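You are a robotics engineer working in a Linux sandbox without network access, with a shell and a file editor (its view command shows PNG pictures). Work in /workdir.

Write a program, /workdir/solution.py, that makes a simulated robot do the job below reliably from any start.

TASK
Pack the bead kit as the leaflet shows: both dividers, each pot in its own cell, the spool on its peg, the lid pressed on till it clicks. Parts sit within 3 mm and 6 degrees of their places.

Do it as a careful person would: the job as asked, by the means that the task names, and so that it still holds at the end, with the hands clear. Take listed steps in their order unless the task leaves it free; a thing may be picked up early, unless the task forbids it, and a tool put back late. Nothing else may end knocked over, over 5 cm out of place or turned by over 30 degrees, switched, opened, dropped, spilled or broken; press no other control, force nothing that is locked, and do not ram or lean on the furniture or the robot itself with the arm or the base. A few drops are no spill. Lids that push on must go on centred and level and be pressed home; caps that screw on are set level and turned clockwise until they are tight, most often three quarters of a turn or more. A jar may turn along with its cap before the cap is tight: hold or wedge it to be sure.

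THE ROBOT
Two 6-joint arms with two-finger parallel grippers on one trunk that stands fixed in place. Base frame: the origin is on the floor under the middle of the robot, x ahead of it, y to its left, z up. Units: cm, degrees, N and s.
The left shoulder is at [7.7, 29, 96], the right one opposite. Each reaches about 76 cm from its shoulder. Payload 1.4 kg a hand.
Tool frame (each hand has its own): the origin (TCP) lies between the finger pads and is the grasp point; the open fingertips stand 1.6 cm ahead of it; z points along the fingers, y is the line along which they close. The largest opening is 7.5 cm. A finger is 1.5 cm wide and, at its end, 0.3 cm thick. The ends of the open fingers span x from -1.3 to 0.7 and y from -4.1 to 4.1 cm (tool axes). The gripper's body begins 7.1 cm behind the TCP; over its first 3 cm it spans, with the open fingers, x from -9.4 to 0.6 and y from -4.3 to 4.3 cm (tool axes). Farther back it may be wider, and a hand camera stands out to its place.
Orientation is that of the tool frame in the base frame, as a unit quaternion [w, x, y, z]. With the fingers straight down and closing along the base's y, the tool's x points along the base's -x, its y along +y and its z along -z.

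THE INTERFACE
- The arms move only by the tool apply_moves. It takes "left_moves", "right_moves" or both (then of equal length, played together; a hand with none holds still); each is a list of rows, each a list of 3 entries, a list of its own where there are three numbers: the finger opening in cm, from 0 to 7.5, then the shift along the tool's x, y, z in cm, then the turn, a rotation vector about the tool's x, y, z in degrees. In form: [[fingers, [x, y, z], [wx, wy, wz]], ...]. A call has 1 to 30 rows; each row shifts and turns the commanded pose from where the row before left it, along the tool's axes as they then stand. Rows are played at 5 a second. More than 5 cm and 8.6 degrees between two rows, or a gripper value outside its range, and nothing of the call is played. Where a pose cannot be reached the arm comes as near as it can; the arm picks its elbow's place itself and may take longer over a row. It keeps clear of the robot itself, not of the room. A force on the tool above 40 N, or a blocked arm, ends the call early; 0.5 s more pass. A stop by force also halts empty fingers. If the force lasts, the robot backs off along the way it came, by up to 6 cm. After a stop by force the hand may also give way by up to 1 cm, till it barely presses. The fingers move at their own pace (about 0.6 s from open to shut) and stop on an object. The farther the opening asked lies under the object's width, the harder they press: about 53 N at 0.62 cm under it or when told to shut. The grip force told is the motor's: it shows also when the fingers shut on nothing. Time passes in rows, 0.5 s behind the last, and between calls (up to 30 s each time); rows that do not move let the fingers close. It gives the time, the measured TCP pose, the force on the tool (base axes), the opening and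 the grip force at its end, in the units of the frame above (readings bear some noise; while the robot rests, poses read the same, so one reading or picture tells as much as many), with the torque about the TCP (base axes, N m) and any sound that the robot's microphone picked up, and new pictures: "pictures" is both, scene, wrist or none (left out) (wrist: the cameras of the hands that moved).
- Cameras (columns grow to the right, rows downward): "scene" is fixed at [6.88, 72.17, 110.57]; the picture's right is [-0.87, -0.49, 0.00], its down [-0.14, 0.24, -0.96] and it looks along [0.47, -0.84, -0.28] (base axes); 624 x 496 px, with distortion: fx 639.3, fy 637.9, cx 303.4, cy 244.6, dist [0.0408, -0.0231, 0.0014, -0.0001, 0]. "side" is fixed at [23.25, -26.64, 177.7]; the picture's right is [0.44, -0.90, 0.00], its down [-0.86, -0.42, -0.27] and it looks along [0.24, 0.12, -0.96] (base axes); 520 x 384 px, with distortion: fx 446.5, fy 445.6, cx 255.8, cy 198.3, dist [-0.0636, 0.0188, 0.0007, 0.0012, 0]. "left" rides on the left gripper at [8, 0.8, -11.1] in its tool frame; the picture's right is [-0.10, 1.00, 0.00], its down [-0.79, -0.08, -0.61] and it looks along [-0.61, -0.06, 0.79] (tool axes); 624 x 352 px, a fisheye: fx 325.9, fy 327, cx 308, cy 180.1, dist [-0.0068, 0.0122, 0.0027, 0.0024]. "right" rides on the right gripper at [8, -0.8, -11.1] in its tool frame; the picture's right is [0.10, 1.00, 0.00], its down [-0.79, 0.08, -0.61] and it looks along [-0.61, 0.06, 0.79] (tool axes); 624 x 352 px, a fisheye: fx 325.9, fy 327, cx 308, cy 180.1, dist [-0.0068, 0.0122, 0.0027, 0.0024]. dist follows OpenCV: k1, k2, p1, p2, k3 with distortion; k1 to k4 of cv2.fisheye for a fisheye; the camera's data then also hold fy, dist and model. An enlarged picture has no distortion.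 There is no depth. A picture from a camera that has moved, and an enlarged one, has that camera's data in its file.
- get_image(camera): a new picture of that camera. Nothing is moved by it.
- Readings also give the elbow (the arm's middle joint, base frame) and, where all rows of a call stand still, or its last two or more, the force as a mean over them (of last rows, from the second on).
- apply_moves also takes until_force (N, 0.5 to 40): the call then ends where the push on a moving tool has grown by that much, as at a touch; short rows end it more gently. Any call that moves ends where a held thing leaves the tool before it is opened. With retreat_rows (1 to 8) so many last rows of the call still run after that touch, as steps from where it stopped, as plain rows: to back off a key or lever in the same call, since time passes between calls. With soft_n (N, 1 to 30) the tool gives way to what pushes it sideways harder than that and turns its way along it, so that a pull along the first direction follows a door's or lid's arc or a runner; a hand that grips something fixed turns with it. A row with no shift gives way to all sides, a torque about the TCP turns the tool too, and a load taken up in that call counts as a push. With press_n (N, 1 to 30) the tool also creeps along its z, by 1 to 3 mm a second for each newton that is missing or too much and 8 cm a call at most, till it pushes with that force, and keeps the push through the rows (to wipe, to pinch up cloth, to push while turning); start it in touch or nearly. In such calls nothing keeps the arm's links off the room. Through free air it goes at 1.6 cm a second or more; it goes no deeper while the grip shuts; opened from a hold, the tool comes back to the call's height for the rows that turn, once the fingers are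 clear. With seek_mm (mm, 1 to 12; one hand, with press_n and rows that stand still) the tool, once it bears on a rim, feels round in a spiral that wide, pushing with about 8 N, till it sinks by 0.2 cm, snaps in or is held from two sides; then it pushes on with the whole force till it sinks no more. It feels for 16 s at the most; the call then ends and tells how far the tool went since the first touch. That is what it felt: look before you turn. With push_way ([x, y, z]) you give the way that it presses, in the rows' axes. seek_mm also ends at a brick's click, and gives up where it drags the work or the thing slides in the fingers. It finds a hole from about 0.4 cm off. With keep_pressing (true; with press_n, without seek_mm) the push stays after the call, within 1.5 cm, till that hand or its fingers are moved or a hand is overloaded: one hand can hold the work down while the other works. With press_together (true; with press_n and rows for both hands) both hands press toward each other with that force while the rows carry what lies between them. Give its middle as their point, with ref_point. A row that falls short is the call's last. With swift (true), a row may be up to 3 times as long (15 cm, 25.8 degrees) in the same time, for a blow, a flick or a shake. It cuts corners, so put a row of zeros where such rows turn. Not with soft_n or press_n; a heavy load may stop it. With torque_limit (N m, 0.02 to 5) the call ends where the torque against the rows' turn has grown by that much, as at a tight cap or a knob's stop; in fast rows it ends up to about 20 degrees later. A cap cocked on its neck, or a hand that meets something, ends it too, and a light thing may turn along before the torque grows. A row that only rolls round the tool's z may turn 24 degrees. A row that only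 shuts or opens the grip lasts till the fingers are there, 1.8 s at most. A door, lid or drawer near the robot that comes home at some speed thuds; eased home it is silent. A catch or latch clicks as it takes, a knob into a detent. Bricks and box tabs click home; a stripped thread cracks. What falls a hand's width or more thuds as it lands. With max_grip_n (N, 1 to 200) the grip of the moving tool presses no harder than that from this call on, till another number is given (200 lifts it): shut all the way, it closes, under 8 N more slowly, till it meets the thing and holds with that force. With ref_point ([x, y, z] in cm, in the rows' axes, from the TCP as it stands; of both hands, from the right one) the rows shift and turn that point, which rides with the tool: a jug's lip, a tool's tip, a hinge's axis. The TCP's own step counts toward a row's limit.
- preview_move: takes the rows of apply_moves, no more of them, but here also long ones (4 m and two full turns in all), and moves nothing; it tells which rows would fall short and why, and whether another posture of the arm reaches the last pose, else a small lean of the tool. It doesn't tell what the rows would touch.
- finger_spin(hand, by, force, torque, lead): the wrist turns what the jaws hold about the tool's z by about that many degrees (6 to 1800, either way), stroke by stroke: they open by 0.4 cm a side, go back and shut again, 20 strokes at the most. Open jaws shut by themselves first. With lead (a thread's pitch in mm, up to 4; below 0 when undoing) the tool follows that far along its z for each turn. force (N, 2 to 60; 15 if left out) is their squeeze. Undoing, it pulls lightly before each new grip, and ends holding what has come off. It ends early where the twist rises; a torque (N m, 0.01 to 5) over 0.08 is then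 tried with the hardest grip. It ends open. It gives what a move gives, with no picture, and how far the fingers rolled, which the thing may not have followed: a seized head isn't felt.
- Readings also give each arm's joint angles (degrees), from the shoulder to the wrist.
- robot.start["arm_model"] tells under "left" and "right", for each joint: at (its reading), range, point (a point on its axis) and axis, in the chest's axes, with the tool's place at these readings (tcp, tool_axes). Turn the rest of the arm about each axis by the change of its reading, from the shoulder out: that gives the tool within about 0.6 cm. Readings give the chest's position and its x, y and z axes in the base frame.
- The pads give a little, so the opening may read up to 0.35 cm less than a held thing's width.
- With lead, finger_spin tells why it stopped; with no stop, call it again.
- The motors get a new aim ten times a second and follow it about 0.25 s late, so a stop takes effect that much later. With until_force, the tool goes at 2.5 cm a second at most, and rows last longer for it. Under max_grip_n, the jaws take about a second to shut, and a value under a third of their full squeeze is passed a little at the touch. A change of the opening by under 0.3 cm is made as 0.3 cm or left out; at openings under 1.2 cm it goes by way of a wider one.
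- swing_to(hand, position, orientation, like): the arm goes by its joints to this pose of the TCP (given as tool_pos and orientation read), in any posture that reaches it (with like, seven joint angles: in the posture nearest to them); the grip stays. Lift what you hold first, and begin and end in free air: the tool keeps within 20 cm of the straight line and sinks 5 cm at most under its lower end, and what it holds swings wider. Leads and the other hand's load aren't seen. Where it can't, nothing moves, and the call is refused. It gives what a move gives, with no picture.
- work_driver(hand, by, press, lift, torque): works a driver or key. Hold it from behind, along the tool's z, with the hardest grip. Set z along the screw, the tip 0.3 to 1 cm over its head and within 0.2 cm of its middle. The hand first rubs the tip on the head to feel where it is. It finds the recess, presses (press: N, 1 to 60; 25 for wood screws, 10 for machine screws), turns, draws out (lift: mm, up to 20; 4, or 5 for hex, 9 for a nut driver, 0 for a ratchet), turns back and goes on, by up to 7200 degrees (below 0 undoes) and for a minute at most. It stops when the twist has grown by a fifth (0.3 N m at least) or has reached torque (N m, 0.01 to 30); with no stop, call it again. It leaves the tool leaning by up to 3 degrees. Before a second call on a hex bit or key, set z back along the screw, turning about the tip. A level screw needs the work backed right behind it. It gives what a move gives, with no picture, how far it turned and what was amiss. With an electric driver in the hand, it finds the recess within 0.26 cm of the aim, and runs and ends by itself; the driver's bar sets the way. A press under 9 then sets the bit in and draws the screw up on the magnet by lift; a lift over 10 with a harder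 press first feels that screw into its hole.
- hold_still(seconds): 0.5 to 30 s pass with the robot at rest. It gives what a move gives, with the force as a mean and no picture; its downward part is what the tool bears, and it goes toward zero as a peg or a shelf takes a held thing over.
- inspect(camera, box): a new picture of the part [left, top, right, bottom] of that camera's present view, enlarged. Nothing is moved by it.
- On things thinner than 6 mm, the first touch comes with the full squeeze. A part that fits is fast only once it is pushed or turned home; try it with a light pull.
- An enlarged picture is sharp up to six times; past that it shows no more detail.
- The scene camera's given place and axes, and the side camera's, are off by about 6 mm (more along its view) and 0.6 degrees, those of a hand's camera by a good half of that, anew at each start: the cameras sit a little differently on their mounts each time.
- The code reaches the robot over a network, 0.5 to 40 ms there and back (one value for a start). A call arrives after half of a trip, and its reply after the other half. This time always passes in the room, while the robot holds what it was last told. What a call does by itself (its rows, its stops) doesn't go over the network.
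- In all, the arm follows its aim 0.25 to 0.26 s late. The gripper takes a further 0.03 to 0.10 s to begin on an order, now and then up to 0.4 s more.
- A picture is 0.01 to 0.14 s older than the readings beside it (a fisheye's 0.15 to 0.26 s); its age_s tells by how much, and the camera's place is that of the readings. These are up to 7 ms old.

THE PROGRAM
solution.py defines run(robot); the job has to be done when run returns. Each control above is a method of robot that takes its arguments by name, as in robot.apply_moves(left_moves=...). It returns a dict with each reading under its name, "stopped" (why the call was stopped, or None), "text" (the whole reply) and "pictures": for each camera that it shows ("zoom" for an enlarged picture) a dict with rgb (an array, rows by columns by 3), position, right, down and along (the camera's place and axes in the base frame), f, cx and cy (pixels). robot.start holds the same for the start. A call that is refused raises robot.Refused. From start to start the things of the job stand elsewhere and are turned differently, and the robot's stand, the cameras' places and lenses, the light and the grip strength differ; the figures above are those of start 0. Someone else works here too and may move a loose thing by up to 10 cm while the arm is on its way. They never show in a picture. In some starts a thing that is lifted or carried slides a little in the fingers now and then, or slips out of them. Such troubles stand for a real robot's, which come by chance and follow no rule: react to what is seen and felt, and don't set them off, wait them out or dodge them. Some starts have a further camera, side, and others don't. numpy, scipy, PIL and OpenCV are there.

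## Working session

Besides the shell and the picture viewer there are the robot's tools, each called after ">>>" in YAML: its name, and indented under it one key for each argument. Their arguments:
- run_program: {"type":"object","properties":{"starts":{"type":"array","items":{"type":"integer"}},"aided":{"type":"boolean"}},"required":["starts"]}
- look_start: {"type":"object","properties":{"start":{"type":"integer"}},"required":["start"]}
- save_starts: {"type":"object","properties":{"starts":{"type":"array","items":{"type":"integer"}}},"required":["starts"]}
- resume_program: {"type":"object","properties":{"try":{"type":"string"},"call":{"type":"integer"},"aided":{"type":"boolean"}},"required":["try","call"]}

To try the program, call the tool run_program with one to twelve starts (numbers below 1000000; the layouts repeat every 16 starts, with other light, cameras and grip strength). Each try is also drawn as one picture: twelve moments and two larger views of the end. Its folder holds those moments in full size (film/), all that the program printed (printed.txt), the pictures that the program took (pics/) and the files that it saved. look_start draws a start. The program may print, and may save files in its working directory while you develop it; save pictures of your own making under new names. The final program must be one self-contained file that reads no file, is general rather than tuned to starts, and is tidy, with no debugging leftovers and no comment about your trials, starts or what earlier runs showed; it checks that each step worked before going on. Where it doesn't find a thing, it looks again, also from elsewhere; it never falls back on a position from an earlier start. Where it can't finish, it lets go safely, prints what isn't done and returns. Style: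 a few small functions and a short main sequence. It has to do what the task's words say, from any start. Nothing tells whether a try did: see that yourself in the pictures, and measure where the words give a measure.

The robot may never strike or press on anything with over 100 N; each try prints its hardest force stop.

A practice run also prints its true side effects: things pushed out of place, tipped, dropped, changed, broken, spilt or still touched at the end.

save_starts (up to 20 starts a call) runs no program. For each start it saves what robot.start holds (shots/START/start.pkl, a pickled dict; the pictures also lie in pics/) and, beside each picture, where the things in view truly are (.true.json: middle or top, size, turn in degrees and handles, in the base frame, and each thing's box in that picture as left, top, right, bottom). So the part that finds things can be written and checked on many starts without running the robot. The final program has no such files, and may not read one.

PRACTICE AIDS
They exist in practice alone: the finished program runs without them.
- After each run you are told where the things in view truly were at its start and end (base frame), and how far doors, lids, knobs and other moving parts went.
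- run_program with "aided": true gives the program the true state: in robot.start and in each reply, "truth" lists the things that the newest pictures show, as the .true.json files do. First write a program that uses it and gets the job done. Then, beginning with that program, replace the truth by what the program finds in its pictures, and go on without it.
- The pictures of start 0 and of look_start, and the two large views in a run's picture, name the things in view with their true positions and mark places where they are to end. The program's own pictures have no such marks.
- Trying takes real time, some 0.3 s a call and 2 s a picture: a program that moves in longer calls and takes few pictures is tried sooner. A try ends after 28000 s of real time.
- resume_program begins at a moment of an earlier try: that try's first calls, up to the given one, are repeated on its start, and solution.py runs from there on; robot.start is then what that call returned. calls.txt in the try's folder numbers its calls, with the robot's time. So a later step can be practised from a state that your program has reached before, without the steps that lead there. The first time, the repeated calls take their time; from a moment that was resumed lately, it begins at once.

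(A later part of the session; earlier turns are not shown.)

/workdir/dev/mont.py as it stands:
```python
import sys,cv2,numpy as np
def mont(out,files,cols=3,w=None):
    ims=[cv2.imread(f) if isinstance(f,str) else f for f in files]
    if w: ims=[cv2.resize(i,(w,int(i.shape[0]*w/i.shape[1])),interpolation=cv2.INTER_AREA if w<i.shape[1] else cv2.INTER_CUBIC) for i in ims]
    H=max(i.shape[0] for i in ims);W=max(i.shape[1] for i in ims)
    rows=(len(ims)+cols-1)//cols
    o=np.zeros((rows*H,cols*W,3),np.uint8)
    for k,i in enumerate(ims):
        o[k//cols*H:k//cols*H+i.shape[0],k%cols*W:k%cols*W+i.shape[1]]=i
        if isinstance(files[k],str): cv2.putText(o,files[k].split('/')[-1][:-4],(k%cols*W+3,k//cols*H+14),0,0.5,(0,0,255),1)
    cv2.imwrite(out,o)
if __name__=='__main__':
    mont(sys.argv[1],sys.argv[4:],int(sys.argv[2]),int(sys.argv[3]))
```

```bash
cd /workdir && cat src/e_bench.py src/f_move.py
```

```text
# ---------------------------------------------------------------- knowing where things are

FAR = 79  # no arm reaches farther ahead


class Bench:
    """The two hands and what is known of the things on the table."""

    def __init__(self, robot):
        self.hands = [Hand(robot, 'left'), Hand(robot, 'right')]
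        self.case, self.dividers, self.pots, self.spool, self.lid = make_kit()
        self.rack, self.clutter = Thing('rack', (16, 10, 1.2)), Thing('clutter', (60, 40, 5))
        self.packed = []
        self.table, self.corner, self.surveys = TABLE, None, 0
        self.sightings = []  # for each place of the case: (hand, joint readings, its pose seen from the tool)

    @property
    def loose(self):
        """The things that are still to be packed, in the leaflet's order."""
        return [thing for thing in (*self.dividers, *self.pots, self.spool, self.lid) if thing not in self.packed]

    def holder(self, thing):
        return next((hand for hand in self.hands if hand.held is thing), None)

    def other(self, hand):
        return self.hands[hand is self.hands[0]]

    def use(self, hand):
        self.other(hand).park()
        return hand

    def obstacles(self, thing):
        for other in self.packed:
            other.pose = self.case.pose @ other.seat
        things = *self.loose, *self.packed, self.case, self.rack, self.clutter
        return [other for other in things if other.name != thing.name]

    def in_fingers_way(self, thing):
        """What the fingers must avoid with this thing. Low things are held by their tops, clear of their holders."""
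        return [other for other in self.obstacles(thing) if other in self.loose or thing.size[2] > RIM]

    def overview(self, hand):
        """Views of the table from above, from other places each time."""
        self.use(hand).opening, views, vary = 0, [], (self.surveys + 1) % 3 - 1
        for radius, inward, height, pitch in ((34, 40, 30, 5), (36, 5, 32, 25), (24, -10, 28, 0)):
            hand.travel(hand.perch(radius + 2 * vary, inward - 8 * vary, height, pitch))
            views.append(hand.look())
        return views

    def find(self, views, thing, *where, **options):
        T, score = search(views, thing, *where, **options)
        note('find', thing.name, six(T), score)
        if score < 0.2:
            raise Trouble(f'the {thing.name} is not to be seen')
        thing.pose = T

    def survey(self):
        """Finds the case and the loose things."""
        views = [view for hand in self.hands for view in self.overview(hand)]
        self.surveys += 1
        if self.corner is None:
            self.find_bounds(views)
        case, (long, short) = self.case, self.dividers
        x, span = (FAR + self.corner[0]) / 2, (FAR - self.corner[0]) / 2 - 1
        self.find(views, case, (*case.pose[:2, 3], self.table), 20, yaw_of(case.pose) + np.arange(-87, 90, 3),
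                  contents=self.packed)
        for thing in [thing for thing in self.loose[::-1] if not self.holder(thing)]:
            if thing is long:
                near = short.pose if long.pose is None else long.pose
                self.find(views, long, near[:3, 3], (7, 1.5), yaw_of(near) + np.arange(-6, 7, 3))
            elif thing.round:
                self.find(views, thing, (x, -4, self.table), (span, 44))
                thing.foot = FLOOR * (case.distance(place(thing.pose, [0, 0, 1])) == 0)
            else:
                self.find(views, thing, (x, 8, self.table + thing.foot), (span, 42),
                          taken=case.pose if thing is self.lid else None)
        if self.rack.pose is None:
            self.rack.pose = pose(*(long.pose + short.pose)[:2, 3] / 2, self.table, rz=yaw_of(short.pose))

    def find_bounds(self, views):
        """Finds where the bare table ends: at its front right corner, and at the clutter on its left."""
        xs, ys = np.arange(15, 55, 0.5), np.arange(-65, 65, 0.5)
        bare = evidence(views, WOOD, grid(xs, ys, self.table)) > 0
        front = xs[np.argmax(bare.mean(axis=0) > 0.35)]
        right, *_, left = ys[bare[:, abs(xs - front - 8) < 7].mean(axis=1) > 0.85]
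        self.corner, self.clutter.pose = np.array([front, right]), pose(front + 30, left + 20, self.table)
        note('bounds', front, right, left)

    def calibrate(self):
        """Works out each arm's joint offsets from how its camera sees the case in several postures."""
        case, sightings = self.case, []
        for hand in self.hands:
            self.use(hand).opening = 0
            for side in ((0, 28, 5), (55, 22, -5), (-55, 21, 20), None):
                hand.travel(viewpoint(hand, case.pose[:3, 3], *side) if side else hand.lookout)
                guess = search([hand.look()], case, case.pose[:3, 3], 12, yaw_of(case.pose) + np.arange(-15, 16, 3))[0]
                view = hand.look(case.around(guess, 2))
                fits = [refine([view], case, guess @ pose(rz=half), (2, 2, 3, 6, 6, 8), 2) for half in (0, 180)]
                seen, support = max(fits, key=itemgetter(1))
                note('calibrate', hand.side, six(seen), support)
                if support > 0.7:
                    sightings.append((hand, hand.q, inv(hand.pose) @ seen))
                    self.solve_offsets([*self.sightings, sightings])
        while len(sightings) > 5:
            misses = self.solve_offsets([*self.sightings, sightings])[-len(sightings):]
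            if misses.max() < 6:
                self.sightings.append(sightings)
                return
            del sightings[misses.argmax()]
        raise Trouble('the views of the case disagree')

    def solve_offsets(self, places):
        """Fits the joint offsets, the table's height and the case's places to the sightings. Gives each one's miss."""
        def misses(x):
            for k, hand in enumerate(self.hands):
                hand.correct(x[6 * k:6 * k + 6])
            found = [x[:12] / np.tile([0.8, 0.8, 1.2, 3, 1.8, 2.2], 2), x[12:13] / 0.4]
            for sightings, (dx, dy, turn) in zip(places, x[13:].reshape(-1, 3)):
                seen = [hand.pose_at(q) @ T for hand, q, T in sightings]
                self.case.pose = flat(seen[0], TABLE + x[12]) @ pose(dx, dy, rz=turn)
                found += [gap(T, self.case.pose) / [0.12, 0.12, 0.12, 0.3, 0.3, 0.2] for T in seen]
            return np.concatenate(found)

        start = np.r_[self.hands[0].offset, self.hands[1].offset, self.table - TABLE, np.zeros(3 * len(places))]
        x = least_squares(misses, start, loss='soft_l1', f_scale=2, max_nfev=15).x
        self.table = TABLE + x[12]
        note('offsets', x[:13], 'rms', np.sqrt(np.mean(misses(x)[13:] ** 2)), 'max', abs(misses(x)).max())
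        return abs(misses(x)[13:]).reshape(-1, 6).max(axis=1)

    def sight(self, hand, thing, span):
        """Measures a thing within span of its last place; True if it is there."""
        view = hand.look(thing.around(thing.pose, span) if span < 5 else None)
        yaws = yaw_of(thing.pose) + np.arange(-3 * span, 3 * span + 1, 1.5)
        guess, score = search([view], thing, (*thing.pose[:2, 3], self.table + thing.foot), span, yaws)
        if thing.round:
            guess = guess @ pose(rz=yaw_of(thing.pose))
        if thing in self.dividers:
            seen, support = refine([view], thing, guess, (2, 2, 0.05, 0.1, 0.1, 8), 0.5, (guess[2, 3] + 2.2, np.inf))
        else:
            seen, support = refine([view], thing, guess, (2, 2, 0.2, 0.3, 0.3, 8))
        note('sight', thing.name, six(seen), 'moved', gap(thing.pose, seen)[:3], 'score', score, 'support', support)
        if score + support > 0.85:
            thing.pose = seen
        return score + support > 0.85

    def watch(self, eye, points):
        """An enlarged view of the case and these points. A hand with a load says where the case is; an idle one
        has its camera placed to agree."""
        case, guess = self.case, flat(self.case.pose, self.table)
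        view = eye.look(np.vstack([case.around(guess, 0.8 if eye.held else 1.5), points]))
        slack = (1, 1, 0.15, 0.3, 0.3, 4) if eye.held else (1.5, 1.5, 1, 0.5, 0.5, 1)
        heights = (0, self.table + (2 if self.holder(self.lid) else 9))
        seen, support = refine([view], case, guess, slack, 1.2, heights)
        if support < 0.55:
            guess = search([view], case, guess[:3, 3], 5, yaw_of(guess) + np.arange(-9, 10, 3))[0]
            seen, support = max((seen, support), refine([view], case, guess, slack, 1.2, heights), key=itemgetter(1))
        note('  case', eye.side, gap(case.pose, seen), 'support', support)
        if support < 0.4:
            raise Trouble('the case is not where it was')
        if eye.held:
            case.pose = seen
        view.camera = case.pose @ inv(seen) @ view.camera
        return view

    def observe(self, hand):
        """Measures the case, and the thing that is held over it, from two sides. Gives the thing's pose in the case."""
        thing, other = hand.held, self.other(hand)
        points = thing.around(hand.load, 0.8)
        views = [self.watch(eye, points) for eye in ([other] if thing is self.lid else [hand, other])]
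        slack = (0.5, 0.5, 0.3, 0.3, 0.3, 0.01) if thing.round else (0.5, 0.05, 0.3, 0.03, 4, 0.15)
        if thing is self.lid:
            slack = (0.5, 0.3, 0.2, 0.3, 0.7, 0.4)
        seen, support = refine(views, thing, hand.load, slack, 0.7, (self.case.pose[2, 3] + 2.5, np.inf))
        note('SEEN', thing.name, offness(inv(self.case.pose) @ seen, thing), 'change', six(inv(hand.load) @ seen), 'support', support)
        if support < 0.3:
            raise Trouble(f'the {thing.name} is not where it was held')
        hand.hold = inv(hand.pose) @ seen
        return inv(self.case.pose) @ seen

    def check(self):
        """Looks at the round things in the case, or the last divider; what is off its place counts as loose again."""
        for hand in self.hands:
            hand.park()
        views = [self.watch(eye, self.case.around(lifted(self.case.pose, 2), 0)) for eye in self.hands]
        for thing in [thing for thing in self.packed if thing.round] or self.packed[-1:]:
            seat = self.case.pose @ thing.seat
            slack = (0.5, 0.5, 0.05, 0.1, 0.1, 0.01) if thing.round else (0.05, 0.05, 0.5, 0.03, 3, 0.15)
            thing.pose, support = refine(views, thing, seat, slack, 0.7, (seat[2, 3] + 2.1, np.inf))
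            note('CHECK', thing.name, six(inv(seat) @ thing.pose), support)
            if norm(gap(seat, thing.pose)[:3]) > 0.2 or support < 0.35:
                self.packed.remove(thing)
                thing.foot = thing.pose[2, 3] - self.table


def viewpoint(hand, target, turn, height, pitch):
    """A pose from which the hand's camera sees a point from about this side, height and slant."""
    for share in (1, 0.6, 0.3, 0):
        for slant in range(pitch, 50, 5):
            away = height / np.cos(np.radians(25 + slant))
            T = (pose(*target) @ tool(0, 0, 0, hand.bearing(target) + share * turn, slant)
                 @ pose(0.42 * away - 8, 0, 11.1 - 0.91 * away))
            if hand.effort(T, 0, []) < 4:
                return T
    raise Trouble(f'the {hand.side} hand finds no place to look from')


# ---------------------------------------------------------------- moving things

EASY, AWKWARD = 10, 60  # bounds on the effort of taking a thing somewhere


def stretch(bench, T):
    """How far the left arm has to stretch for the dividers, and the right one for the lid, with the case at a pose."""
    left, right = (norm(hand.base - place(T, [x, 0, 0])[:2]) for hand, x in zip(bench.hands, (3, 0)))
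    return (max(0, left - 43) / 3) ** 2 + (max(0, right - 45) / 3) ** 2


def in_the_way(bench, thing, T):
    """What keeps a thing from standing at a pose; the clutter stands for the table's edges too."""
    length, width, _ = np.divide(thing.size, 2)
    covered = place(T, grid(np.linspace(-length, length, 9), np.linspace(-width, width, 5), 1).reshape(-1, 3))
    if (covered[:, :2] < bench.corner + 1).any():
        return [bench.clutter]
    others = [other for other in bench.obstacles(thing) if other not in bench.packed]
    return [other for other in others if other.distance(covered).min() < 2.5]


def table_points(bench):
    return [bench.corner + step for step in product(range(4, 26), range(5, 75))]


def free_spots(bench, thing, cost):
    """Free places on the table for a thing, the cheapest few for each of its headings, as (cost, pose) pairs."""
    points, spots = sorted(table_points(bench), key=cost), []
    for yaw in [0] if thing.round else range(0, 180, 30):
        chosen = []
        for point in points:
            T = pose(*point, bench.table, rz=yaw)
            if len(chosen) < 3 and all(norm(point - other) > 6 for other in chosen) and not in_the_way(bench, thing, T):
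                chosen.append(point)
                spots += [(cost(point), turned) for turned in thing.turned(T)]
    if not spots:
        raise Trouble(f'there is no room for the {thing.name}')
    return spots


def aside(hand, T, clearance):
    """A cost for places that favours those within easy reach of a hand, but clear of a pose."""
    return lambda point: max(0, clearance - norm(point - T[:2, 3])) + norm(point - hand.base - [34, 0]) / 20


def between(bench, takers):
    """A cost for places that favours those near the case which both hands can reach, the takers with ease."""
    return lambda point: norm(point - bench.case.pose[:2, 3]) / 10 + sum(
        (max(0, norm(point - hand.base) - (44 if hand in takers else 54)) / 3) ** 2 for hand in bench.hands)


def spread(thing, width):
    """How far the fingers open to take a thing; in the case there is little room."""
    return min(7.5, width + (1.2 if thing.round and thing.foot else 3))


def alike(thing, T):
    """The poses in which a thing looks the same as at T, as (cost, pose) pairs."""
    return [(0, turned) for turned in thing.turned(T)]


def easiest(hand, options, grasp, opening, obstacles):
    """Of the (cost, pose) options for a thing held with this grasp, the cheapest once the hand's effort is added."""
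    return min(((cost + hand.effort(T @ grasp, opening, obstacles), T) for cost, T in options), key=itemgetter(0))


def plan(bench, hands, thing, targets, pitches, least):
    """The easiest way to take a thing to one of the targets, which are (cost, pose) pairs.

    Gives the hand, the thing's pose now, the target, its pose in the hand and the width held; or None.
    """
    obstacles, best = bench.in_fingers_way(thing), None
    for pitch, hand, (x, y, z, yaw, width) in product(pitches, hands, thing.grips):
        grasp, cost, poses = tool(x, y, z, yaw, pitch) @ PAD, pitch / 20 + 10 * (width > 6), []
        for options, opening in ((alike(thing, thing.pose), spread(thing, width)), (targets, width + 0.8)):
            if cost < least:
                effort, T = easiest(hand, options, grasp, opening, obstacles)
                cost, poses = cost + effort, poses + [T]
        if cost < least and not hand.held:
            best, least = (hand, *poses, inv(grasp), width), cost
    note('plan', thing.name, least, best and (best[0].side, six(best[2])[[0, 1, 5]], 'pitch', round(np.degrees(np.arccos(min(1, -best[3][2, 2]))))))
    return best


def close_on(hand, thing, hold, width):
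    """Goes onto a thing and shuts the fingers; backs off and gives False unless they meet its width."""
    grasp = thing.pose @ inv(hold)
    hand.settle(grasp @ pose(z=-2.7))
    for _ in range(3):
        hand.glide(grasp)
        if norm(gap(hand.pose, grasp)[:3]) < 0.35:
            break
    along, _, depth = (inv(hand.pose) @ grasp)[:3, 3]
    hand.grip(0)
    note('gripped', hand.width, six(inv(hand.pose) @ grasp), 'q', hand.q)
    if not max(0.1, width - 0.6) < hand.width < width + 0.6:
        hand.grip(spread(thing, width))
        hand.move(grasp @ pose(z=-5))
        return False
    hand.held, hand.hold, thing.fallen = thing, pose(along, 0, depth) @ hold, False
    return True


def pick_up(bench, thing, way):
    """Takes a thing in the planned way; False if it was not there."""
    hand, thing.pose, _, hold, width = way
    bench.use(hand).opening = spread(thing, width)
    expected = thing.pose
    steep, top = hold[2, 2] < -0.7, place(expected, [0, 0, thing.size[2]])
    hand.travel(expected @ inv(hold) @ pose(z=-5) if steep else viewpoint(hand, top, 0, 12, 30))
    if not bench.sight(hand, thing, 2.5):
        if not bench.sight(hand, thing, 12):
            bench.survey()
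        return False
    if norm(gap(expected, thing.pose)[:2]) > 2 or not hand.reaches(thing.pose @ inv(hold)):
        return False
    if not close_on(hand, thing, hold, width):
        return False
    hand.glide(lifted(hand.pose, 1.5))
    hand.move(lifted(hand.pose, 2.5))
    return True


def set_down(bench, hand, target):
    """Stands the held thing at a pose on the table."""
    thing, goal = hand.held, target @ inv(hand.hold)
    hand.travel(lifted(goal, 2.5))
    hand.glide(hand.raised(goal, 1))
    hand.touch_down()
    hand.relax()
    note('set down', gap(hand.pose, goal))
    thing.pose, thing.foot = flat(hand.load, bench.table), 0
    hand.let_go()


def take(bench, hands, thing, targets):
    """Picks a thing up so that it can be taken to one of the targets. Gives the hand and that target."""
    for _ in range(5):
        way = plan(bench, hands, thing, targets, (0, 10, 20, 30, 40, 50, 55, 60), AWKWARD)
        if way is None:
            break
        if pick_up(bench, thing, way):
            return way[0], way[2]
    raise Trouble(f'the {thing.name} could not be picked up')


def shift(bench, thing, targets):
    """Takes a thing to one of the targets on the table."""
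    set_down(bench, *take(bench, bench.hands, thing, targets))


def put_away(bench, hand):
    """Stands the held thing on the table, well clear of the case."""
    thing = hand.held
    spots = free_spots(bench, thing, aside(hand, bench.case.pose, 0 if thing is bench.case else 28))
    set_down(bench, hand, easiest(hand, spots, inv(hand.hold), hand.width + 1, bench.obstacles(thing))[1])


def leave(bench, hand, kept):
    """Takes a hand away from the work, empty unless it holds one of the things to be kept."""
    hand.withdraw()
    if hand.held and hand.held not in kept:
        put_away(bench, hand)
    hand.park()


def free_hands(bench):
    """A divider stays in the hand, as it can't stand on the table."""
    for hand in bench.hands:
        leave(bench, hand, bench.dividers)


def fetch(bench, thing, hands):
    """Picks a thing up for packing, by way of the table if it stands far off. Gives the hand."""
    least = AWKWARD if thing in bench.dividers else EASY
    for _ in range(6):
        way = plan(bench, hands, thing, alike(thing, bench.case.pose @ thing.seat), (0, 10, 20), least)
        if way is None and least == AWKWARD:
            break
        if way is None:
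            shift(bench, thing, free_spots(bench, thing, between(bench, hands)))
            least = AWKWARD
        elif pick_up(bench, thing, way):
            return way[0]
    raise Trouble(f'the {thing.name} could not be picked up')


def turn_case(bench, divider):
    """Stands the case within easy reach, with this divider's slots in line with the left arm."""
    case, hand, spots = bench.case, bench.hands[0], []
    slots = case.pose @ divider.seat
    if abs(wrap(yaw_of(slots) - hand.bearing(slots[:2, 3]), 180)) < 4 and stretch(bench, case.pose) < 8:
        return
    for point, half in product(table_points(bench), (0, 180)):
        T = flat(pose(*point, rz=hand.bearing(point) + half) @ inv(divider.seat), bench.table)
        if stretch(bench, T) < 14:
            things = in_the_way(bench, case, T)
            if all(thing.round for thing in things):
                spots.append((stretch(bench, T) + 2 * len(things), T, things))
    if not spots:
        raise Trouble('there is no room for the case')
    _, T, things = min(spots, key=itemgetter(0))
    note('case to', six(T), 'cost', _, [thing.name for thing in things])
    for thing in things:
        shift(bench, thing, free_spots(bench, thing, aside(bench.hands[1], T, 17)))
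    shift(bench, case, [(0, T)])
```

```bash
cd /workdir && cat src/g_job.py; cat dev/debug.py dev/dropper.py dev/rs.py dev/lg.sh dev/p5.py; cat /tmp/b1.py
```

```text
# ---------------------------------------------------------------- the steps

def hover(bench, hand, target):
    """Holds the load at a pose in the case, and corrects that by what the cameras see."""
    hand.travel(lifted(bench.case.pose @ target @ inv(hand.hold), 1.5))
    hand.settle(bench.case.pose @ target @ inv(hand.hold))
    bench.observe(hand)
    hand.settle(bench.case.pose @ target @ inv(hand.hold))


def lower(bench, hand, target, lead, height, within, beyond):
    """Aims a leading point of the load at a pose in the case from about this height, and sinks it there and beyond.

    Gives the load's pose in the case.
    """
    for turn in range(8):
        goal, tip = bench.case.pose @ target @ lead, hand.hold @ lead
        miss, away = abs(hand.wrist_miss(goal, tip)), gap(hand.pose @ tip, goal)
        note('AIM', hand.wrist_miss(goal, tip), 'away', away, 'q', hand.q)
        if miss.max() > 1.3 or norm(away[3:5]) > 1.5 + 1.4 * max(height, -away[2]):
            hand.glide(hand.raised(goal @ inv(tip), height))
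        elif not 0.15 < -away[2] < height + 0.4:
            hand.sink(-away[2] - height)
        elif turn and (miss < within).all():
            break
        hand.tap_wrist(np.clip(hand.wrist_miss(goal, tip), -1.5, 1.5), 0.7 * np.array(within))
        bench.observe(hand)
    hand.sink(beyond - away[2])
    return bench.observe(hand)


def ends(thing, seat, T):
    """How far the two ends of a thing at a pose are from their places."""
    points = np.multiply([[-0.5, 0, 0], [0.5, 0, 0]], thing.size)
    return place(inv(seat) @ T, points) - points


def slot_in(bench, hand, seat):
    """Leads the held divider into its slots, near corner first, and pushes it home; True if it went in."""
    thing = hand.held
    lead = pose(-thing.size[0] / 2)
    gate = seat @ lead @ pose(0.2, 0, RIM - FLOOR + 0.1, ry=-2.5) @ inv(lead)
    hover(bench, hand, lifted(gate, 1.2))
    off = ends(thing, seat, lower(bench, hand, gate, lead, 0.7, (0.25, 0.16, 0.3), 1.2))
    for _ in range(3):
        note('ENDS', off.ravel())
        if off[:, 2].max() > 1.95 and abs(off[:, 1]).max() < 0.25:
            hand.sink(0.7)
            off = ends(thing, seat, bench.observe(hand))
    if off[:, 2].max() > 1.95 or abs(off[:, 1]).max() > 0.2:
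        return False
    for height in (1.2, -0.3, -0.6):
        hand.glide(lifted(bench.case.pose @ seat @ inv(hand.hold), height))
        off = ends(thing, seat, bench.observe(hand))
        note('DOWN', off.ravel())
        if off[:, 2].max() < 0.12:
            break
    return off[:, 2].max() < 0.9


def set_in(bench, hand, seat):
    """Stands the held pot or spool on its place; True if it is there."""
    thing, lead = hand.held, np.eye(4)
    hover(bench, hand, lifted(seat, 5))
    within = (0.2, 0.2, 3) if thing is bench.spool else (0.3, 0.4, 3)
    if lower(bench, hand, lifted(seat, RIM - FLOOR - 0.1), lead, 0.8, within, 0.8)[2, 3] > 2.55:
        hand.sink(0.7)
        if bench.observe(hand)[2, 3] > 2.55:
            return False
    for _ in range(4):
        if thing is bench.spool:
            hand.glide(lifted(bench.case.pose @ seat @ inv(hand.hold), -0.3))
            seen = bench.observe(hand)
        else:
            seen = lower(bench, hand, lifted(seat, 0.08), lead, 0.6, (0.2, 0.25, 3), 0.2)
        if norm(gap(seen, seat)[:2]) < (0.25 if thing is bench.spool else 0.14) and seen[2, 3] < FLOOR + 0.2:
            return True
    return False


def put_on(bench, hand, seat):
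    """Hooks the held lid over the far end of the case, draws it level and presses it; True if it clicked."""
    lead, hand.heard = pose(8.4), ''
    gate = seat @ lead @ pose(0.1, 0, RIM - seat[2, 3], ry=1.5) @ inv(lead)
    hover(bench, hand, inv(bench.case.pose) @ hand.raised(bench.case.pose @ gate @ inv(hand.hold), 2.4) @ hand.hold)
    height = lower(bench, hand, gate, lead, 2.4, (0.35, 0.2, 0.45), 0.8)[2, 3]
    if height > RIM + 0.5:
        raise Trouble('the lid stands on the pots')
    if height < RIM - 0.17:
        hand.glide(bench.case.pose @ seat @ pose(-0.4) @ inv(hand.hold))
        for force in (8, 14, 20, 25, 30, 35):
            hand.push(force)
            note('PUSH', force, hand.heard, offness(inv(bench.case.pose) @ hand.load, hand.held))
            if 'snap' in hand.heard:
                return True
    return False


def pack(bench, thing):
    """Takes a thing to its place in the case, and lets go only once it sits there."""
    case, hands = bench.case, bench.hands
    if thing in bench.dividers:
        turn_case(bench, thing)
        if len(bench.sightings) < 2:
            bench.calibrate()
    if thing is bench.lid:
        hands = [min(hands, key=lambda hand: abs(wrap(yaw_of(case.pose) - hand.bearing(case.pose[:2, 3]), 180)))]
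    hand = bench.use(bench.holder(thing) or fetch(bench, thing, hands))
    obstacles = bench.in_fingers_way(thing)
    seat = min(thing.turned(thing.seat),
               key=lambda T: hand.effort(case.pose @ T @ inv(hand.hold), hand.width + 0.8, obstacles))
    step = put_on if thing is bench.lid else set_in if thing.round else slot_in
    for _ in range(5):
        if step(bench, hand, seat):
            break
        hand.relax()
        hand.sink(-2)
    else:
        raise Trouble(f'the {thing.name} does not go in')
    bench.packed.append(thing)
    if not thing.round:
        hand.relax()
    hand.let_go()
    if thing is not bench.lid:
        bench.check()


# ---------------------------------------------------------------- after a fall

def find_fallen(bench, part):
    """Looks for a part near where it was lost, at any height. Gives the closest view if it is there."""
    points, views = part.around(flat(part.pose, bench.table + 3), 5), [[], []]
    for hand in sorted(bench.hands, key=lambda hand: -norm(hand.base - part.pose[:2, 3])):
        views[0].append(bench.use(hand).look(points))
        if norm(hand.base - part.pose[:2, 3]) < 58:
            hand.opening = 0
            hand.travel(viewpoint(hand, points.mean(axis=0), 0, 24, 5))
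            views[1].append(hand.look(points))
    views = sum(views, [])
    found = [search(views, part, (*part.pose[:2, 3], bench.table + foot), 8, range(0, 180, 6))
             for foot in np.arange(0, 5, 0.5)]
    part.pose, score = max(found, key=itemgetter(1))
    part.foot = part.pose[2, 3] - bench.table
    note('fallen', part.name, six(part.pose), score, [round(s, 2) for _, s in found])
    return views[-1] if score > 0.35 else None


def recover_lid(bench, lid):
    """Stands the lid back on the table after a fall near the case. It may lie askew, so only its handle counts."""
    handle = replace(lid, faces=[(VIOLET, 6.2, 1.25, 4.5)], shapes=[(VIOLET, *lid.shapes[1][1:])], grips=lid.grips[:1])
    if bench.case.distance(lid.pose[:3, 3]) < 14 and find_fallen(bench, handle):
        shift(bench, handle, free_spots(bench, handle, between(bench, bench.hands)))
        lid.pose = handle.pose


def recover_divider(bench, divider):
    """Gets a divider that lies flat into the left hand. The plate's y points to the divider's top edge."""
    colour, length, *_ = divider.faces[0]
    plate = replace(divider, size=(length, 2.4, 0.3), faces=[(colour, length, 2.4, 0.3)], period=360,
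                    shapes=[(colour, SEEN, prism(length, 2.4, 0, 0.3))],
                    grips=[(1.6 - length / 2, 0, 0.3, yaw, 2.4) for yaw in (0, 180)])
    view = find_fallen(bench, plate)
    if view is None:
        return
    plate.pose, support = refine([view], plate, plate.pose, (2, 2, 0.3, 8, 8, 8))
    lines = view.pixels(place(plate.pose, grid(np.linspace(-1, 1, 41), np.array([-0.7, 0.7]), 0.3)))
    notched = cv2.remap(view.rgb, np.float32(lines), None, cv2.INTER_LINEAR).std(axis=1).sum(axis=1)
    note('notch', six(plate.pose), support, notched)
    if (notched[1] > notched[0]) != (divider is bench.dividers[0]):  # the long one is notched at the top
        plate.pose = plate.pose @ pose(rz=180)
    if support > 0.55 and not attempt(bench, hand_over, plate, divider):
        free_hands(bench)
        divider.pose = plate.pose


def hand_over(bench, plate, divider):
    """The right hand pinches the plate by its edges and holds it upright; the left one takes it by its faces."""
    taker, giver = bench.hands
    if norm(giver.base - plate.pose[:2, 3]) > 50:
        shift(bench, plate, free_spots(bench, plate, between(bench, [giver])))
    take(bench, [giver], plate, alike(plate, plate.pose))
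    giver.travel(lifted(giver.pose, 6))
    giver.move(pose(32, 13, TABLE + 13, rz=-31) @ pose(rx=75) @ inv(giver.hold))
    giver.settle(giver.pose)
    *grip, width = divider.grips[0]
    guess, hold, views = giver.load @ pose(0, -1.2, 0.15, rx=-90), inv(tool(*grip) @ PAD), []
    taker.opening = spread(divider, width)
    for tilt in (-25, 0):
        taker.move(guess @ pose(rx=tilt) @ inv(hold) @ pose(z=-7))
        views.append(taker.look(divider.around(guess, 2)))
    fits = [refine(views, divider, guess @ pose(0, y, z), (1, 1, 1, 2, 2, 3), 1.2) for y, z in product((-0.8, 0, 0.8), repeat=2)]
    divider.pose, support = max(fits, key=itemgetter(1))
    note('handed', six(inv(guess) @ divider.pose), support, [round(s, 2) for _, s in fits], giver.q, taker.q)
    if support < 0.3 or not close_on(taker, divider, hold, width):
        raise Trouble(f'the {divider.name} did not pass from hand to hand')
    giver.held = None
    giver.grip(4)
    giver.glide(giver.pose @ pose(z=-2))
    giver.move(giver.pose @ pose(z=-5))


# ---------------------------------------------------------------- the job

PATIENCE = 7  # the rounds in a row that may bring the job no further


def get_ready(bench):
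    """Finds the case, and learns the cameras' places and the arms' errors."""
    found = [search(bench.overview(hand), bench.case, (50, 0, TABLE), (28, 40)) for hand in bench.hands]
    bench.case.pose = max(found, key=itemgetter(1))[0]
    note('case', six(bench.case.pose))
    for hand in bench.hands:
        for inward in (20, 35, 5):
            bench.use(hand).travel(hand.perch(42, inward, 18))
            hand.gains = white_balance(hand.look().lens['rgb'])
            if hand.find_fingertips():
                break
        note('tips', inward, six(hand.mount))
    bench.calibrate()


def take_stock(bench):
    """Frees the hands and finds everything."""
    free_hands(bench)
    if not bench.sightings:
        get_ready(bench)
    thing = bench.loose[0]
    if thing.fallen and not thing.round:
        (recover_lid if thing is bench.lid else recover_divider)(bench, thing)
    bench.survey()
    if bench.packed:
        bench.check()


def attempt(bench, step, *arguments):
    """Runs a step; True if it worked."""
    try:
        step(bench, *arguments)
    except (Trouble, ValueError, bench.hands[0].robot.Refused) as trouble:
        print(f'{step.__name__}: {trouble}')
        note('TROUBLE', trouble)
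        return False
    return True


def pack_all(bench, well=False):
    """Packs one thing after another, and takes stock at first and after any trouble."""
    most = setbacks = 0
    while bench.loose and setbacks < PATIENCE:
        well = (well or attempt(bench, take_stock)) and attempt(bench, pack, bench.loose[0])
        setbacks = 0 if len(bench.packed) > most else setbacks + 1
        most = max(most, len(bench.packed))


def run(robot):
    bench = Bench(robot)
    pack_all(bench)
    for hand in bench.hands:
        attempt(bench, leave, hand, [])
    missing = ', '.join(thing.name for thing in bench.loose)
    print(f'Not packed: {missing}.' if missing else 'The kit is packed and closed.')


# ================================================================ DEBUG
import pickle, os, traceback
np.set_printoptions(precision=2, suppress=True, linewidth=220, floatmode='fixed', sign=' ')
_D = dict(plays=[], fits=[], views=[], calls=[], t=0, truth={}, out=None, snaps={})
_NAMES = {'purple bead case': 'case', 'pink bead pot': 'pink pot', 'yellow bead pot': 'yellow pot', 'blue bead pot': 'blue pot', 'orange bead pot': 'orange pot', 'elastic cord spool': 'spool', 'clear case lid': 'lid', 'long divider': 'long divider', 'short divider': 'short divider'}


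def note(*a):
    if _D['out']:
        print('%4.0f c%d v%d' % (_D['t'], len(_D['calls']), len(_D['views']) - 1), *['%.2f' % x if isinstance(x, (float, np.floating)) else x for x in a], file=_D['out'], flush=True)


class _Spy:
    def __init__(s, robot):
        s.r = robot; s.start = robot.start; s.Refused = robot.Refused

    def __getattr__(s, name):
        def call(**k):
            r = getattr(s.r, name)(**k)
            _D['t'] = r.get('time', _D['t'])
            for t in r.get('truth') or []:
                if t['name'] in _NAMES: _D['truth'][_NAMES[t['name']]] = t
            _D['calls'].append((name, k, {a: b for a, b in r.items() if a != 'pictures'}))
            if name == 'apply_moves':
                extra = [l for l in r['text'].split('\n') if not l.startswith(('time', 'left_', 'right_', 'chest', 'truth', 'stops so far')) and 'joints allow' not in l]
                if r['stopped'] or extra: note('!!', str(r['stopped'])[:110], str(extra)[:200])
            return r
        return call


_View_init, _refine, _run = View.__init__, refine, run


def _view(self, picture, camera, gains):
    _View_init(self, picture, camera, gains)
    self.number = len(_D['views'])
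    p = dict(picture); p['rgb'] = cv2.imencode('.png', picture['rgb'])[1]
    _D['views'].append(dict(pic=p, camera=camera, gains=gains, truth=dict(_D['truth']), t=_D['t'], call=len(_D['calls'])))


def refine(views, thing, guess, *a, **k):
    r = _refine(views, thing, guess, *a, **k)
    for view in views:
        _D['fits'].append(dict(view=view.number, views=[v.number for v in views], camera=view.camera, name=thing.name, guess=guess, args=a, kw=k, T=r[0], support=r[1]))
    return r


_play = Arm.play


def _played(self, aims, **k):
    q, aim = self.q, self.aim
    try:
        _play(self, aims, **k)
    finally:
        _D['plays'].append(dict(side=self.side, q0=q, aim0=aim, aims=np.array(aims), q=self.q, sag=self.sag.copy(), offset=self.offset.copy(), call=len(_D['calls']), by=traceback.extract_stack()[-2].name))


def offness(T, thing):
    return min((six(inv(S) @ T) for S in ([thing.seat] if thing.round else thing.turned(thing.seat))), key=lambda v: abs(v[5]))


def _things(bench):
    return {t.name: t for t in (bench.case, *bench.dividers, *bench.pots, bench.spool, bench.lid, bench.rack, bench.clutter)}


def _snap(bench, label, *args):
    hands = [{k: v.name if isinstance(v, Thing) else v for k, v in h.__dict__.items() if k not in ('robot', 'lens', 'reply')} for h in bench.hands]
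    for h, d in zip(bench.hands, hands):
        d['lens'] = {k: v for k, v in h.lens.items() if k != 'rgb'}; d['shape'] = h.lens['rgb'].shape
    state = dict(hands=hands, fallen=[n for n, t in _things(bench).items() if t.fallen], things={n: (t.pose, t.foot) for n, t in _things(bench).items()}, packed=[t.name for t in bench.packed],
                 rest={k: v for k, v in bench.__dict__.items() if k in ('table', 'corner', 'surveys')},
                 sightings=[[(h.side, q, T) for h, q, T in s] for s in bench.sightings], args=[a.side if isinstance(a, Hand) else a.name if isinstance(a, Thing) else a for a in args])
    _D['snaps'][len(_D['calls'])] = (label, pickle.dumps(state))
    note('SNAP', label)


def _restore(robot, blob):
    state, bench = pickle.loads(blob), Bench.__new__(Bench)
    bench.case, bench.dividers, bench.pots, bench.spool, bench.lid = make_kit()
    bench.rack, bench.clutter = Thing('rack', (16, 10, 1.2)), Thing('clutter', (60, 40, 5))
    things, bench.hands = _things(bench), []
    for d in state['hands']:
        h = Hand.__new__(Hand); h.__dict__.update(d); h.robot = robot; h.lens['rgb'] = np.zeros(d['shape'], np.uint8); h.held = things.get(h.held); h.reply = robot.start
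        bench.hands.append(h)
    sides = {h.side: h for h in bench.hands}
    for n, (T, foot) in state['things'].items(): things[n].pose, things[n].foot = T, foot
    for n in state.get('fallen', []): things[n].fallen = True
    bench.packed = [things[n] for n in state['packed']]; bench.__dict__.update(state['rest'])
    if 'front' in state['rest']: y = bench.rack.pose[1, 3]; bench.corner = np.array([bench.front, y - 70]); bench.clutter.pose = pose(bench.front + 30, y + 42.5, 74)
    bench.sightings = [[(sides[s], q, T) for s, q, T in l] for l in state['sightings']]
    return bench, [{**sides, **things}.get(a, a) if isinstance(a, str) else a for a in state['args']]


def _snapped(name):
    f = globals().get(name)
    def g(bench, *args):
        _snap(bench, name + ' ' + ' '.join(a.name for a in args if isinstance(a, Thing)), *args)
        return f(bench, *args)
    if f: globals()[name] = g


for _n in ('pack', 'set_in', 'slot_in', 'put_on', 'recover_divider'): _snapped(_n)


def run(robot):
    View.__init__, Arm.play = _view, _played
    _D['out'] = open('out.txt', 'w')
    try:
        _run(_Spy(robot))
    except SystemExit:
        pass
    except Exception:
        note(traceback.format_exc()); print(traceback.format_exc()[-300:])
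    finally:
        note('end'); _D['out'] = None
        pickle.dump(_D, open('log.pkl', 'wb'))


def drop_at(hand, goal):
    "carries the load through goal (a pose of the load) and opens on the way"
    goal = goal @ inv(hand.hold)
    hand.move(hand.above(hand.pose) if hand.pose[2, 3] < CARRY - 1.5 else hand.pose)
    aims = hand.line(hand.aim - hand.sag, goal, 2.5)
    hand.play(aims[:-6]) if len(aims) > 6 else None
    rows = []
    for k, aim in enumerate(aims[-6:] + aims[-1:]):
        hand.opening = 7.5 if k >= len(aims[-6:]) - 3 else 0
        rows += hand.rows_to(aim)
    hand.read(hand.robot.apply_moves(**{hand.side + '_moves': rows}, pictures='none'))
    hand.grip(0)
    hand.halt()
# rs.py run label-substring [body-file]: builds solution.py that resumes from that snapshot
import sys,pickle,glob,base64,os,zlib
D=pickle.load(open(glob.glob(f'/workdir/runs/*{sys.argv[1]}/log.pkl')[-1],'rb'))
call,(label,blob)=[(c,s) for c,s in D['snaps'].items() if sys.argv[2] in s[0] or sys.argv[2]==str(c)][0]
body=open(sys.argv[3]).read() if len(sys.argv)>3 else ''
fn=label.split()[0]
open('/tmp/resume.py','w').write(body+f'''

import base64, zlib
def run(robot):
    bench, args = _restore(robot, zlib.decompress(base64.b64decode({base64.b64encode(zlib.compress(blob))!r})))
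    {fn}(bench, *args)
''')
os.system('/workdir/build.sh /tmp/resume.py');print(label,call)
#!/bin/sh
# lg.sh run [grep -v pattern]
grep -v -E "^ +(File|~|\^)|^    |^Traceback|^$" /workdir/runs/$1/out.txt | sed -E 's/ +/ /g; s/\[ /[/g' | cut -c1-${W:-170}
import lib
from lib import *
EV=pickle.load(open('EV.pkl','rb'))
def mk(d):
    p=dict(d['pic']);p['rgb']=cv2.imdecode(p['rgb'],1);return View(p,d['camera'],d['gains'])
def truth(e):
    t=e['t'];T={n:truths([x])[n] for n,x in t.items()};c=T['case']
    ys=[yaw_of(c)]+[yaw_of(c)+wrap(yaw_of(T[n])-yaw_of(c),90) for n in ('long divider','short divider') if norm(T[n][:2,3]-c[:2,3])<.3 and t[n]['centre'][2]<75.8]
    return place(inv(pose(*c[:3,3],rz=np.mean(ys))),t[e['f']['name']]['centre'])
def test(only=''):
    K=kit();R=[]
    for e in EV:
        f=e['f'];th=K[f['name']]
        if only not in th.name: continue
        views=[];cs=[]
        for x in e['vs']:
            v=mk(x['d']);seen,su=lib.refine([v],K['case'],x['cf']['guess'],*x['cf']['args']);v.camera=e['casepose']@inv(seen)@v.camera;views.append(v);cs.append(su)
        T,su=lib.refine(views,th,f['guess'],*f['args']);mid=[0,0,th.size[2]/2];t=truth(e)
        R.append(dict(name=th.name,check=e['check'],run=e['run'],view=f['view'],err=place(inv(e['casepose'])@T,mid)-t,su=su,cs=min(cs),old=place(inv(e['casepose'])@f['T'],mid)-t,osu=f['support'],yaw=yaw_of(e['casepose']),z=t[2]))
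    return R
def report(R,key='err',sk='su'):
    for n in K0:
        for c in (0,1):
            r=[x for x in R if x['name']==n and x['check']==c]
            if r:
                E=np.array([place(pose(rz=x['yaw']),x[key]) for x in r]);S=np.array([x[sk] for x in r])
                print('%-14s %s n%3d'%(n,'chk' if c else 'obs',len(r)),'mean',np.median(E,0),'rms',np.sqrt((E**2).mean(0)),'worst',np.sort(norm(E[:,:2],axis=1))[-3:],'sup %.2f'%S.mean(),np.sort(S)[:3],'case',np.sort([x['cs'] for x in r])[:2])
K0=list(kit())
if __name__=='__main__':
    R=test(*sys.argv[1:2]);report(R)
    if len(sys.argv)>2: print('old');report(R,'old','osu')
    pickle.dump(R,open('R.pkl','wb'))


_pack = pack
def pack(bench, thing):
    globals()['pack'] = _pack
    thing.pose, thing.fallen = pose(38.8, 18, 84, rz=-37), True
    take_stock(bench)
    _pack(bench, thing)
```

```bash
cd /workdir && cat dev/lib.py | head -80; ls runs | tail -30; awk 'length>120{print FILENAME": "FNR}' src/*.py
```

```text
import sys,glob,json,pickle,time,os;sys.path.insert(0,'/workdir/dev')
for f in sorted(glob.glob('/workdir/src/*.py')): exec(compile(open(f).read(),f,'exec'))
from mont import mont
np.set_printoptions(precision=2,suppress=True,linewidth=200,floatmode='fixed',sign=' ')
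PAL=np.uint8([[120,120,120],[0,0,0],[200,60,150],[255,255,255],[0,200,0],[130,130,0],[180,100,255],[0,255,255],[255,120,0],[0,120,255]])
def campose(p):
    T=np.eye(4);T[:3,:3]=cv2.Rodrigues(cv2.Rodrigues(np.array([p['right'],p['down'],p['along']]).T)[0])[0];T[:3,3]=p['position'];return T
def bgr(v): return np.clip(v.rgb[:,:,::-1],0,255).astype(np.uint8).copy()
PAL=np.uint8([[120,120,120],[0,0,0],[70,110,140],[200,60,150],[255,255,255],[0,200,0],[130,130,0],[180,100,255],[0,255,255],[255,120,0],[0,120,255]])
NAMES={'purple bead case':'case','pink bead pot':'pink pot','yellow bead pot':'yellow pot','blue bead pot':'blue pot','orange bead pot':'orange pot','elastic cord spool':'spool','clear case lid':'lid','long divider':'long divider','short divider':'short divider'}
def truths(l): return {NAMES[t['name']]:pose(*t['centre'][:2],t['foot_top_z'][0],rz=t['yaw']) for t in l if t['name'] in NAMES}
def layout(s): return truths(sum((json.load(open(f))['things'] for f in glob.glob(f'/workdir/shots/{s%16}/pics/*.true.json')),[]))
def kit():
    c,d,p,s,l=make_kit();return {t.name:t for t in [c,*d,*p,s,l]}
def draw(v,thing,T,im=None,col=(0,0,255)):
    im=bgr(v) if im is None else im
    for *c,pts in thing.shapes:
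        X,N=outline(v,T,pts)
        for a in v.pixels(place(T,X)):
            if np.abs(a).max()<3000: cv2.circle(im,tuple(np.round(a*8).astype(int).tolist()),6,col,-1,cv2.LINE_AA,3)
    return im
def note(*a): print(*['%.2f' % x if isinstance(x, (float, np.floating)) else x for x in a])
def load(run):
    return pickle.load(open(glob.glob(f'/workdir/runs/*{run}/log.pkl')[-1],'rb'))
def view(D,i):
    d=D['views'][i];p=dict(d['pic']);p['rgb']=cv2.imdecode(p['rgb'],1);v=View(p,d['camera'],d['gains']);v.number=i;return v
def show(D,i,cls=False):
    v=view(D,i);im=paint(v) if cls else bgr(v);K=kit();best={}
    for f in D['fits']:
        if f['view']==i and f['support']>=best.get(f['name'],f)['support']: best[f['name']]=f
    for f in best.values(): v.camera=f.get('camera',v.camera);draw(v,K[f['name']],f['T'],im)
    cv2.putText(im,'v%d '%i+' '.join('%s %.2f'%(f['name'][:5],f['support']) for f in best.values()),(5,im.shape[0]-10),0,.9,(0,255,255),2);return im
def reading(D,i):
    "last reply with joint readings before view i, and the side of the view"
    k=D['views'][i]['call'];side=D['calls'][k-1][1]['camera']
    while 'left_joint angles' not in D['calls'][k-1][2]: k-=1
    return D['calls'][k-1][2],side

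def paint(v):
    im=np.zeros(v.rgb.shape,np.uint8)
    for bit,c in((SEEN,(120,120,120)),(WOOD,(70,110,140)),(PURPLE,(200,60,150)),(PALE,(255,255,255)),(GREEN,(0,200,0)),(TEAL,(130,130,0)),(PINK,(180,100,255)),(YELLOW,(0,255,255)),(BLUE,(255,120,0)),(ORANGE,(0,120,255))): im[v.colours&bit>0]=c
    im[v.colours&(PALE|PURPLE)==PALE|PURPLE]=(255,190,230)
    return im
def drawfit(v,thing,T,im):
    for a,b,corners in thing.shapes:
        P,N=outline(v,T,corners);px=v.pixels(place(T,P));o=find_edges(v,px,N,4,a,b)
        vis=v.shows(px[:,None]+N[:,None]*[[-2],[4]],a|b).all(1)
        for p,d,k in zip(px,o,vis):
            col=(0,255,0) if abs(d)<1.3 else (0,255,255) if np.isfinite(d) else (0,0,255) if k else (255,0,0)
            if np.abs(p).max()<3000: cv2.circle(im,tuple(np.round(p*8).astype(int).tolist()),9,col,-1,cv2.LINE_AA,3)
    return im
def sheet(ims,w=470):
    H=max(i.shape[0]*w//i.shape[1] for i in ims);ims=[cv2.resize(i,(w,i.shape[0]*w//i.shape[1]),interpolation=cv2.INTER_AREA if i.shape[1]>w else cv2.INTER_CUBIC) for i in ims]
    mont('/workdir/dev/a.png',[cv2.copyMakeBorder(i,0,H-i.shape[0],0,0,0) for i in ims],min(len(ims),max(1,1900//w)),w)
def label(im,t): cv2.putText(im,t,(5,im.shape[0]-10),0,.9,(0,255,255),2);return im
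022_start34
022_start36
022_start37
022_start42
022_start43
022_start45
022_start46
022_start47
022_start49
022_start54
023_start49
024_start49
025_start49
026_start49
027_start49
028_start49
029_start1008
029_start1010
029_start1011
029_start1012
029_start1013
029_start1015
029_start1016
029_start1017
029_start1019
029_start1020
029_start1021
029_start1023
034_start1012
035_start1020
src/e_bench.py: 176
src/f_move.py: 83
src/g_job.py: 193
```

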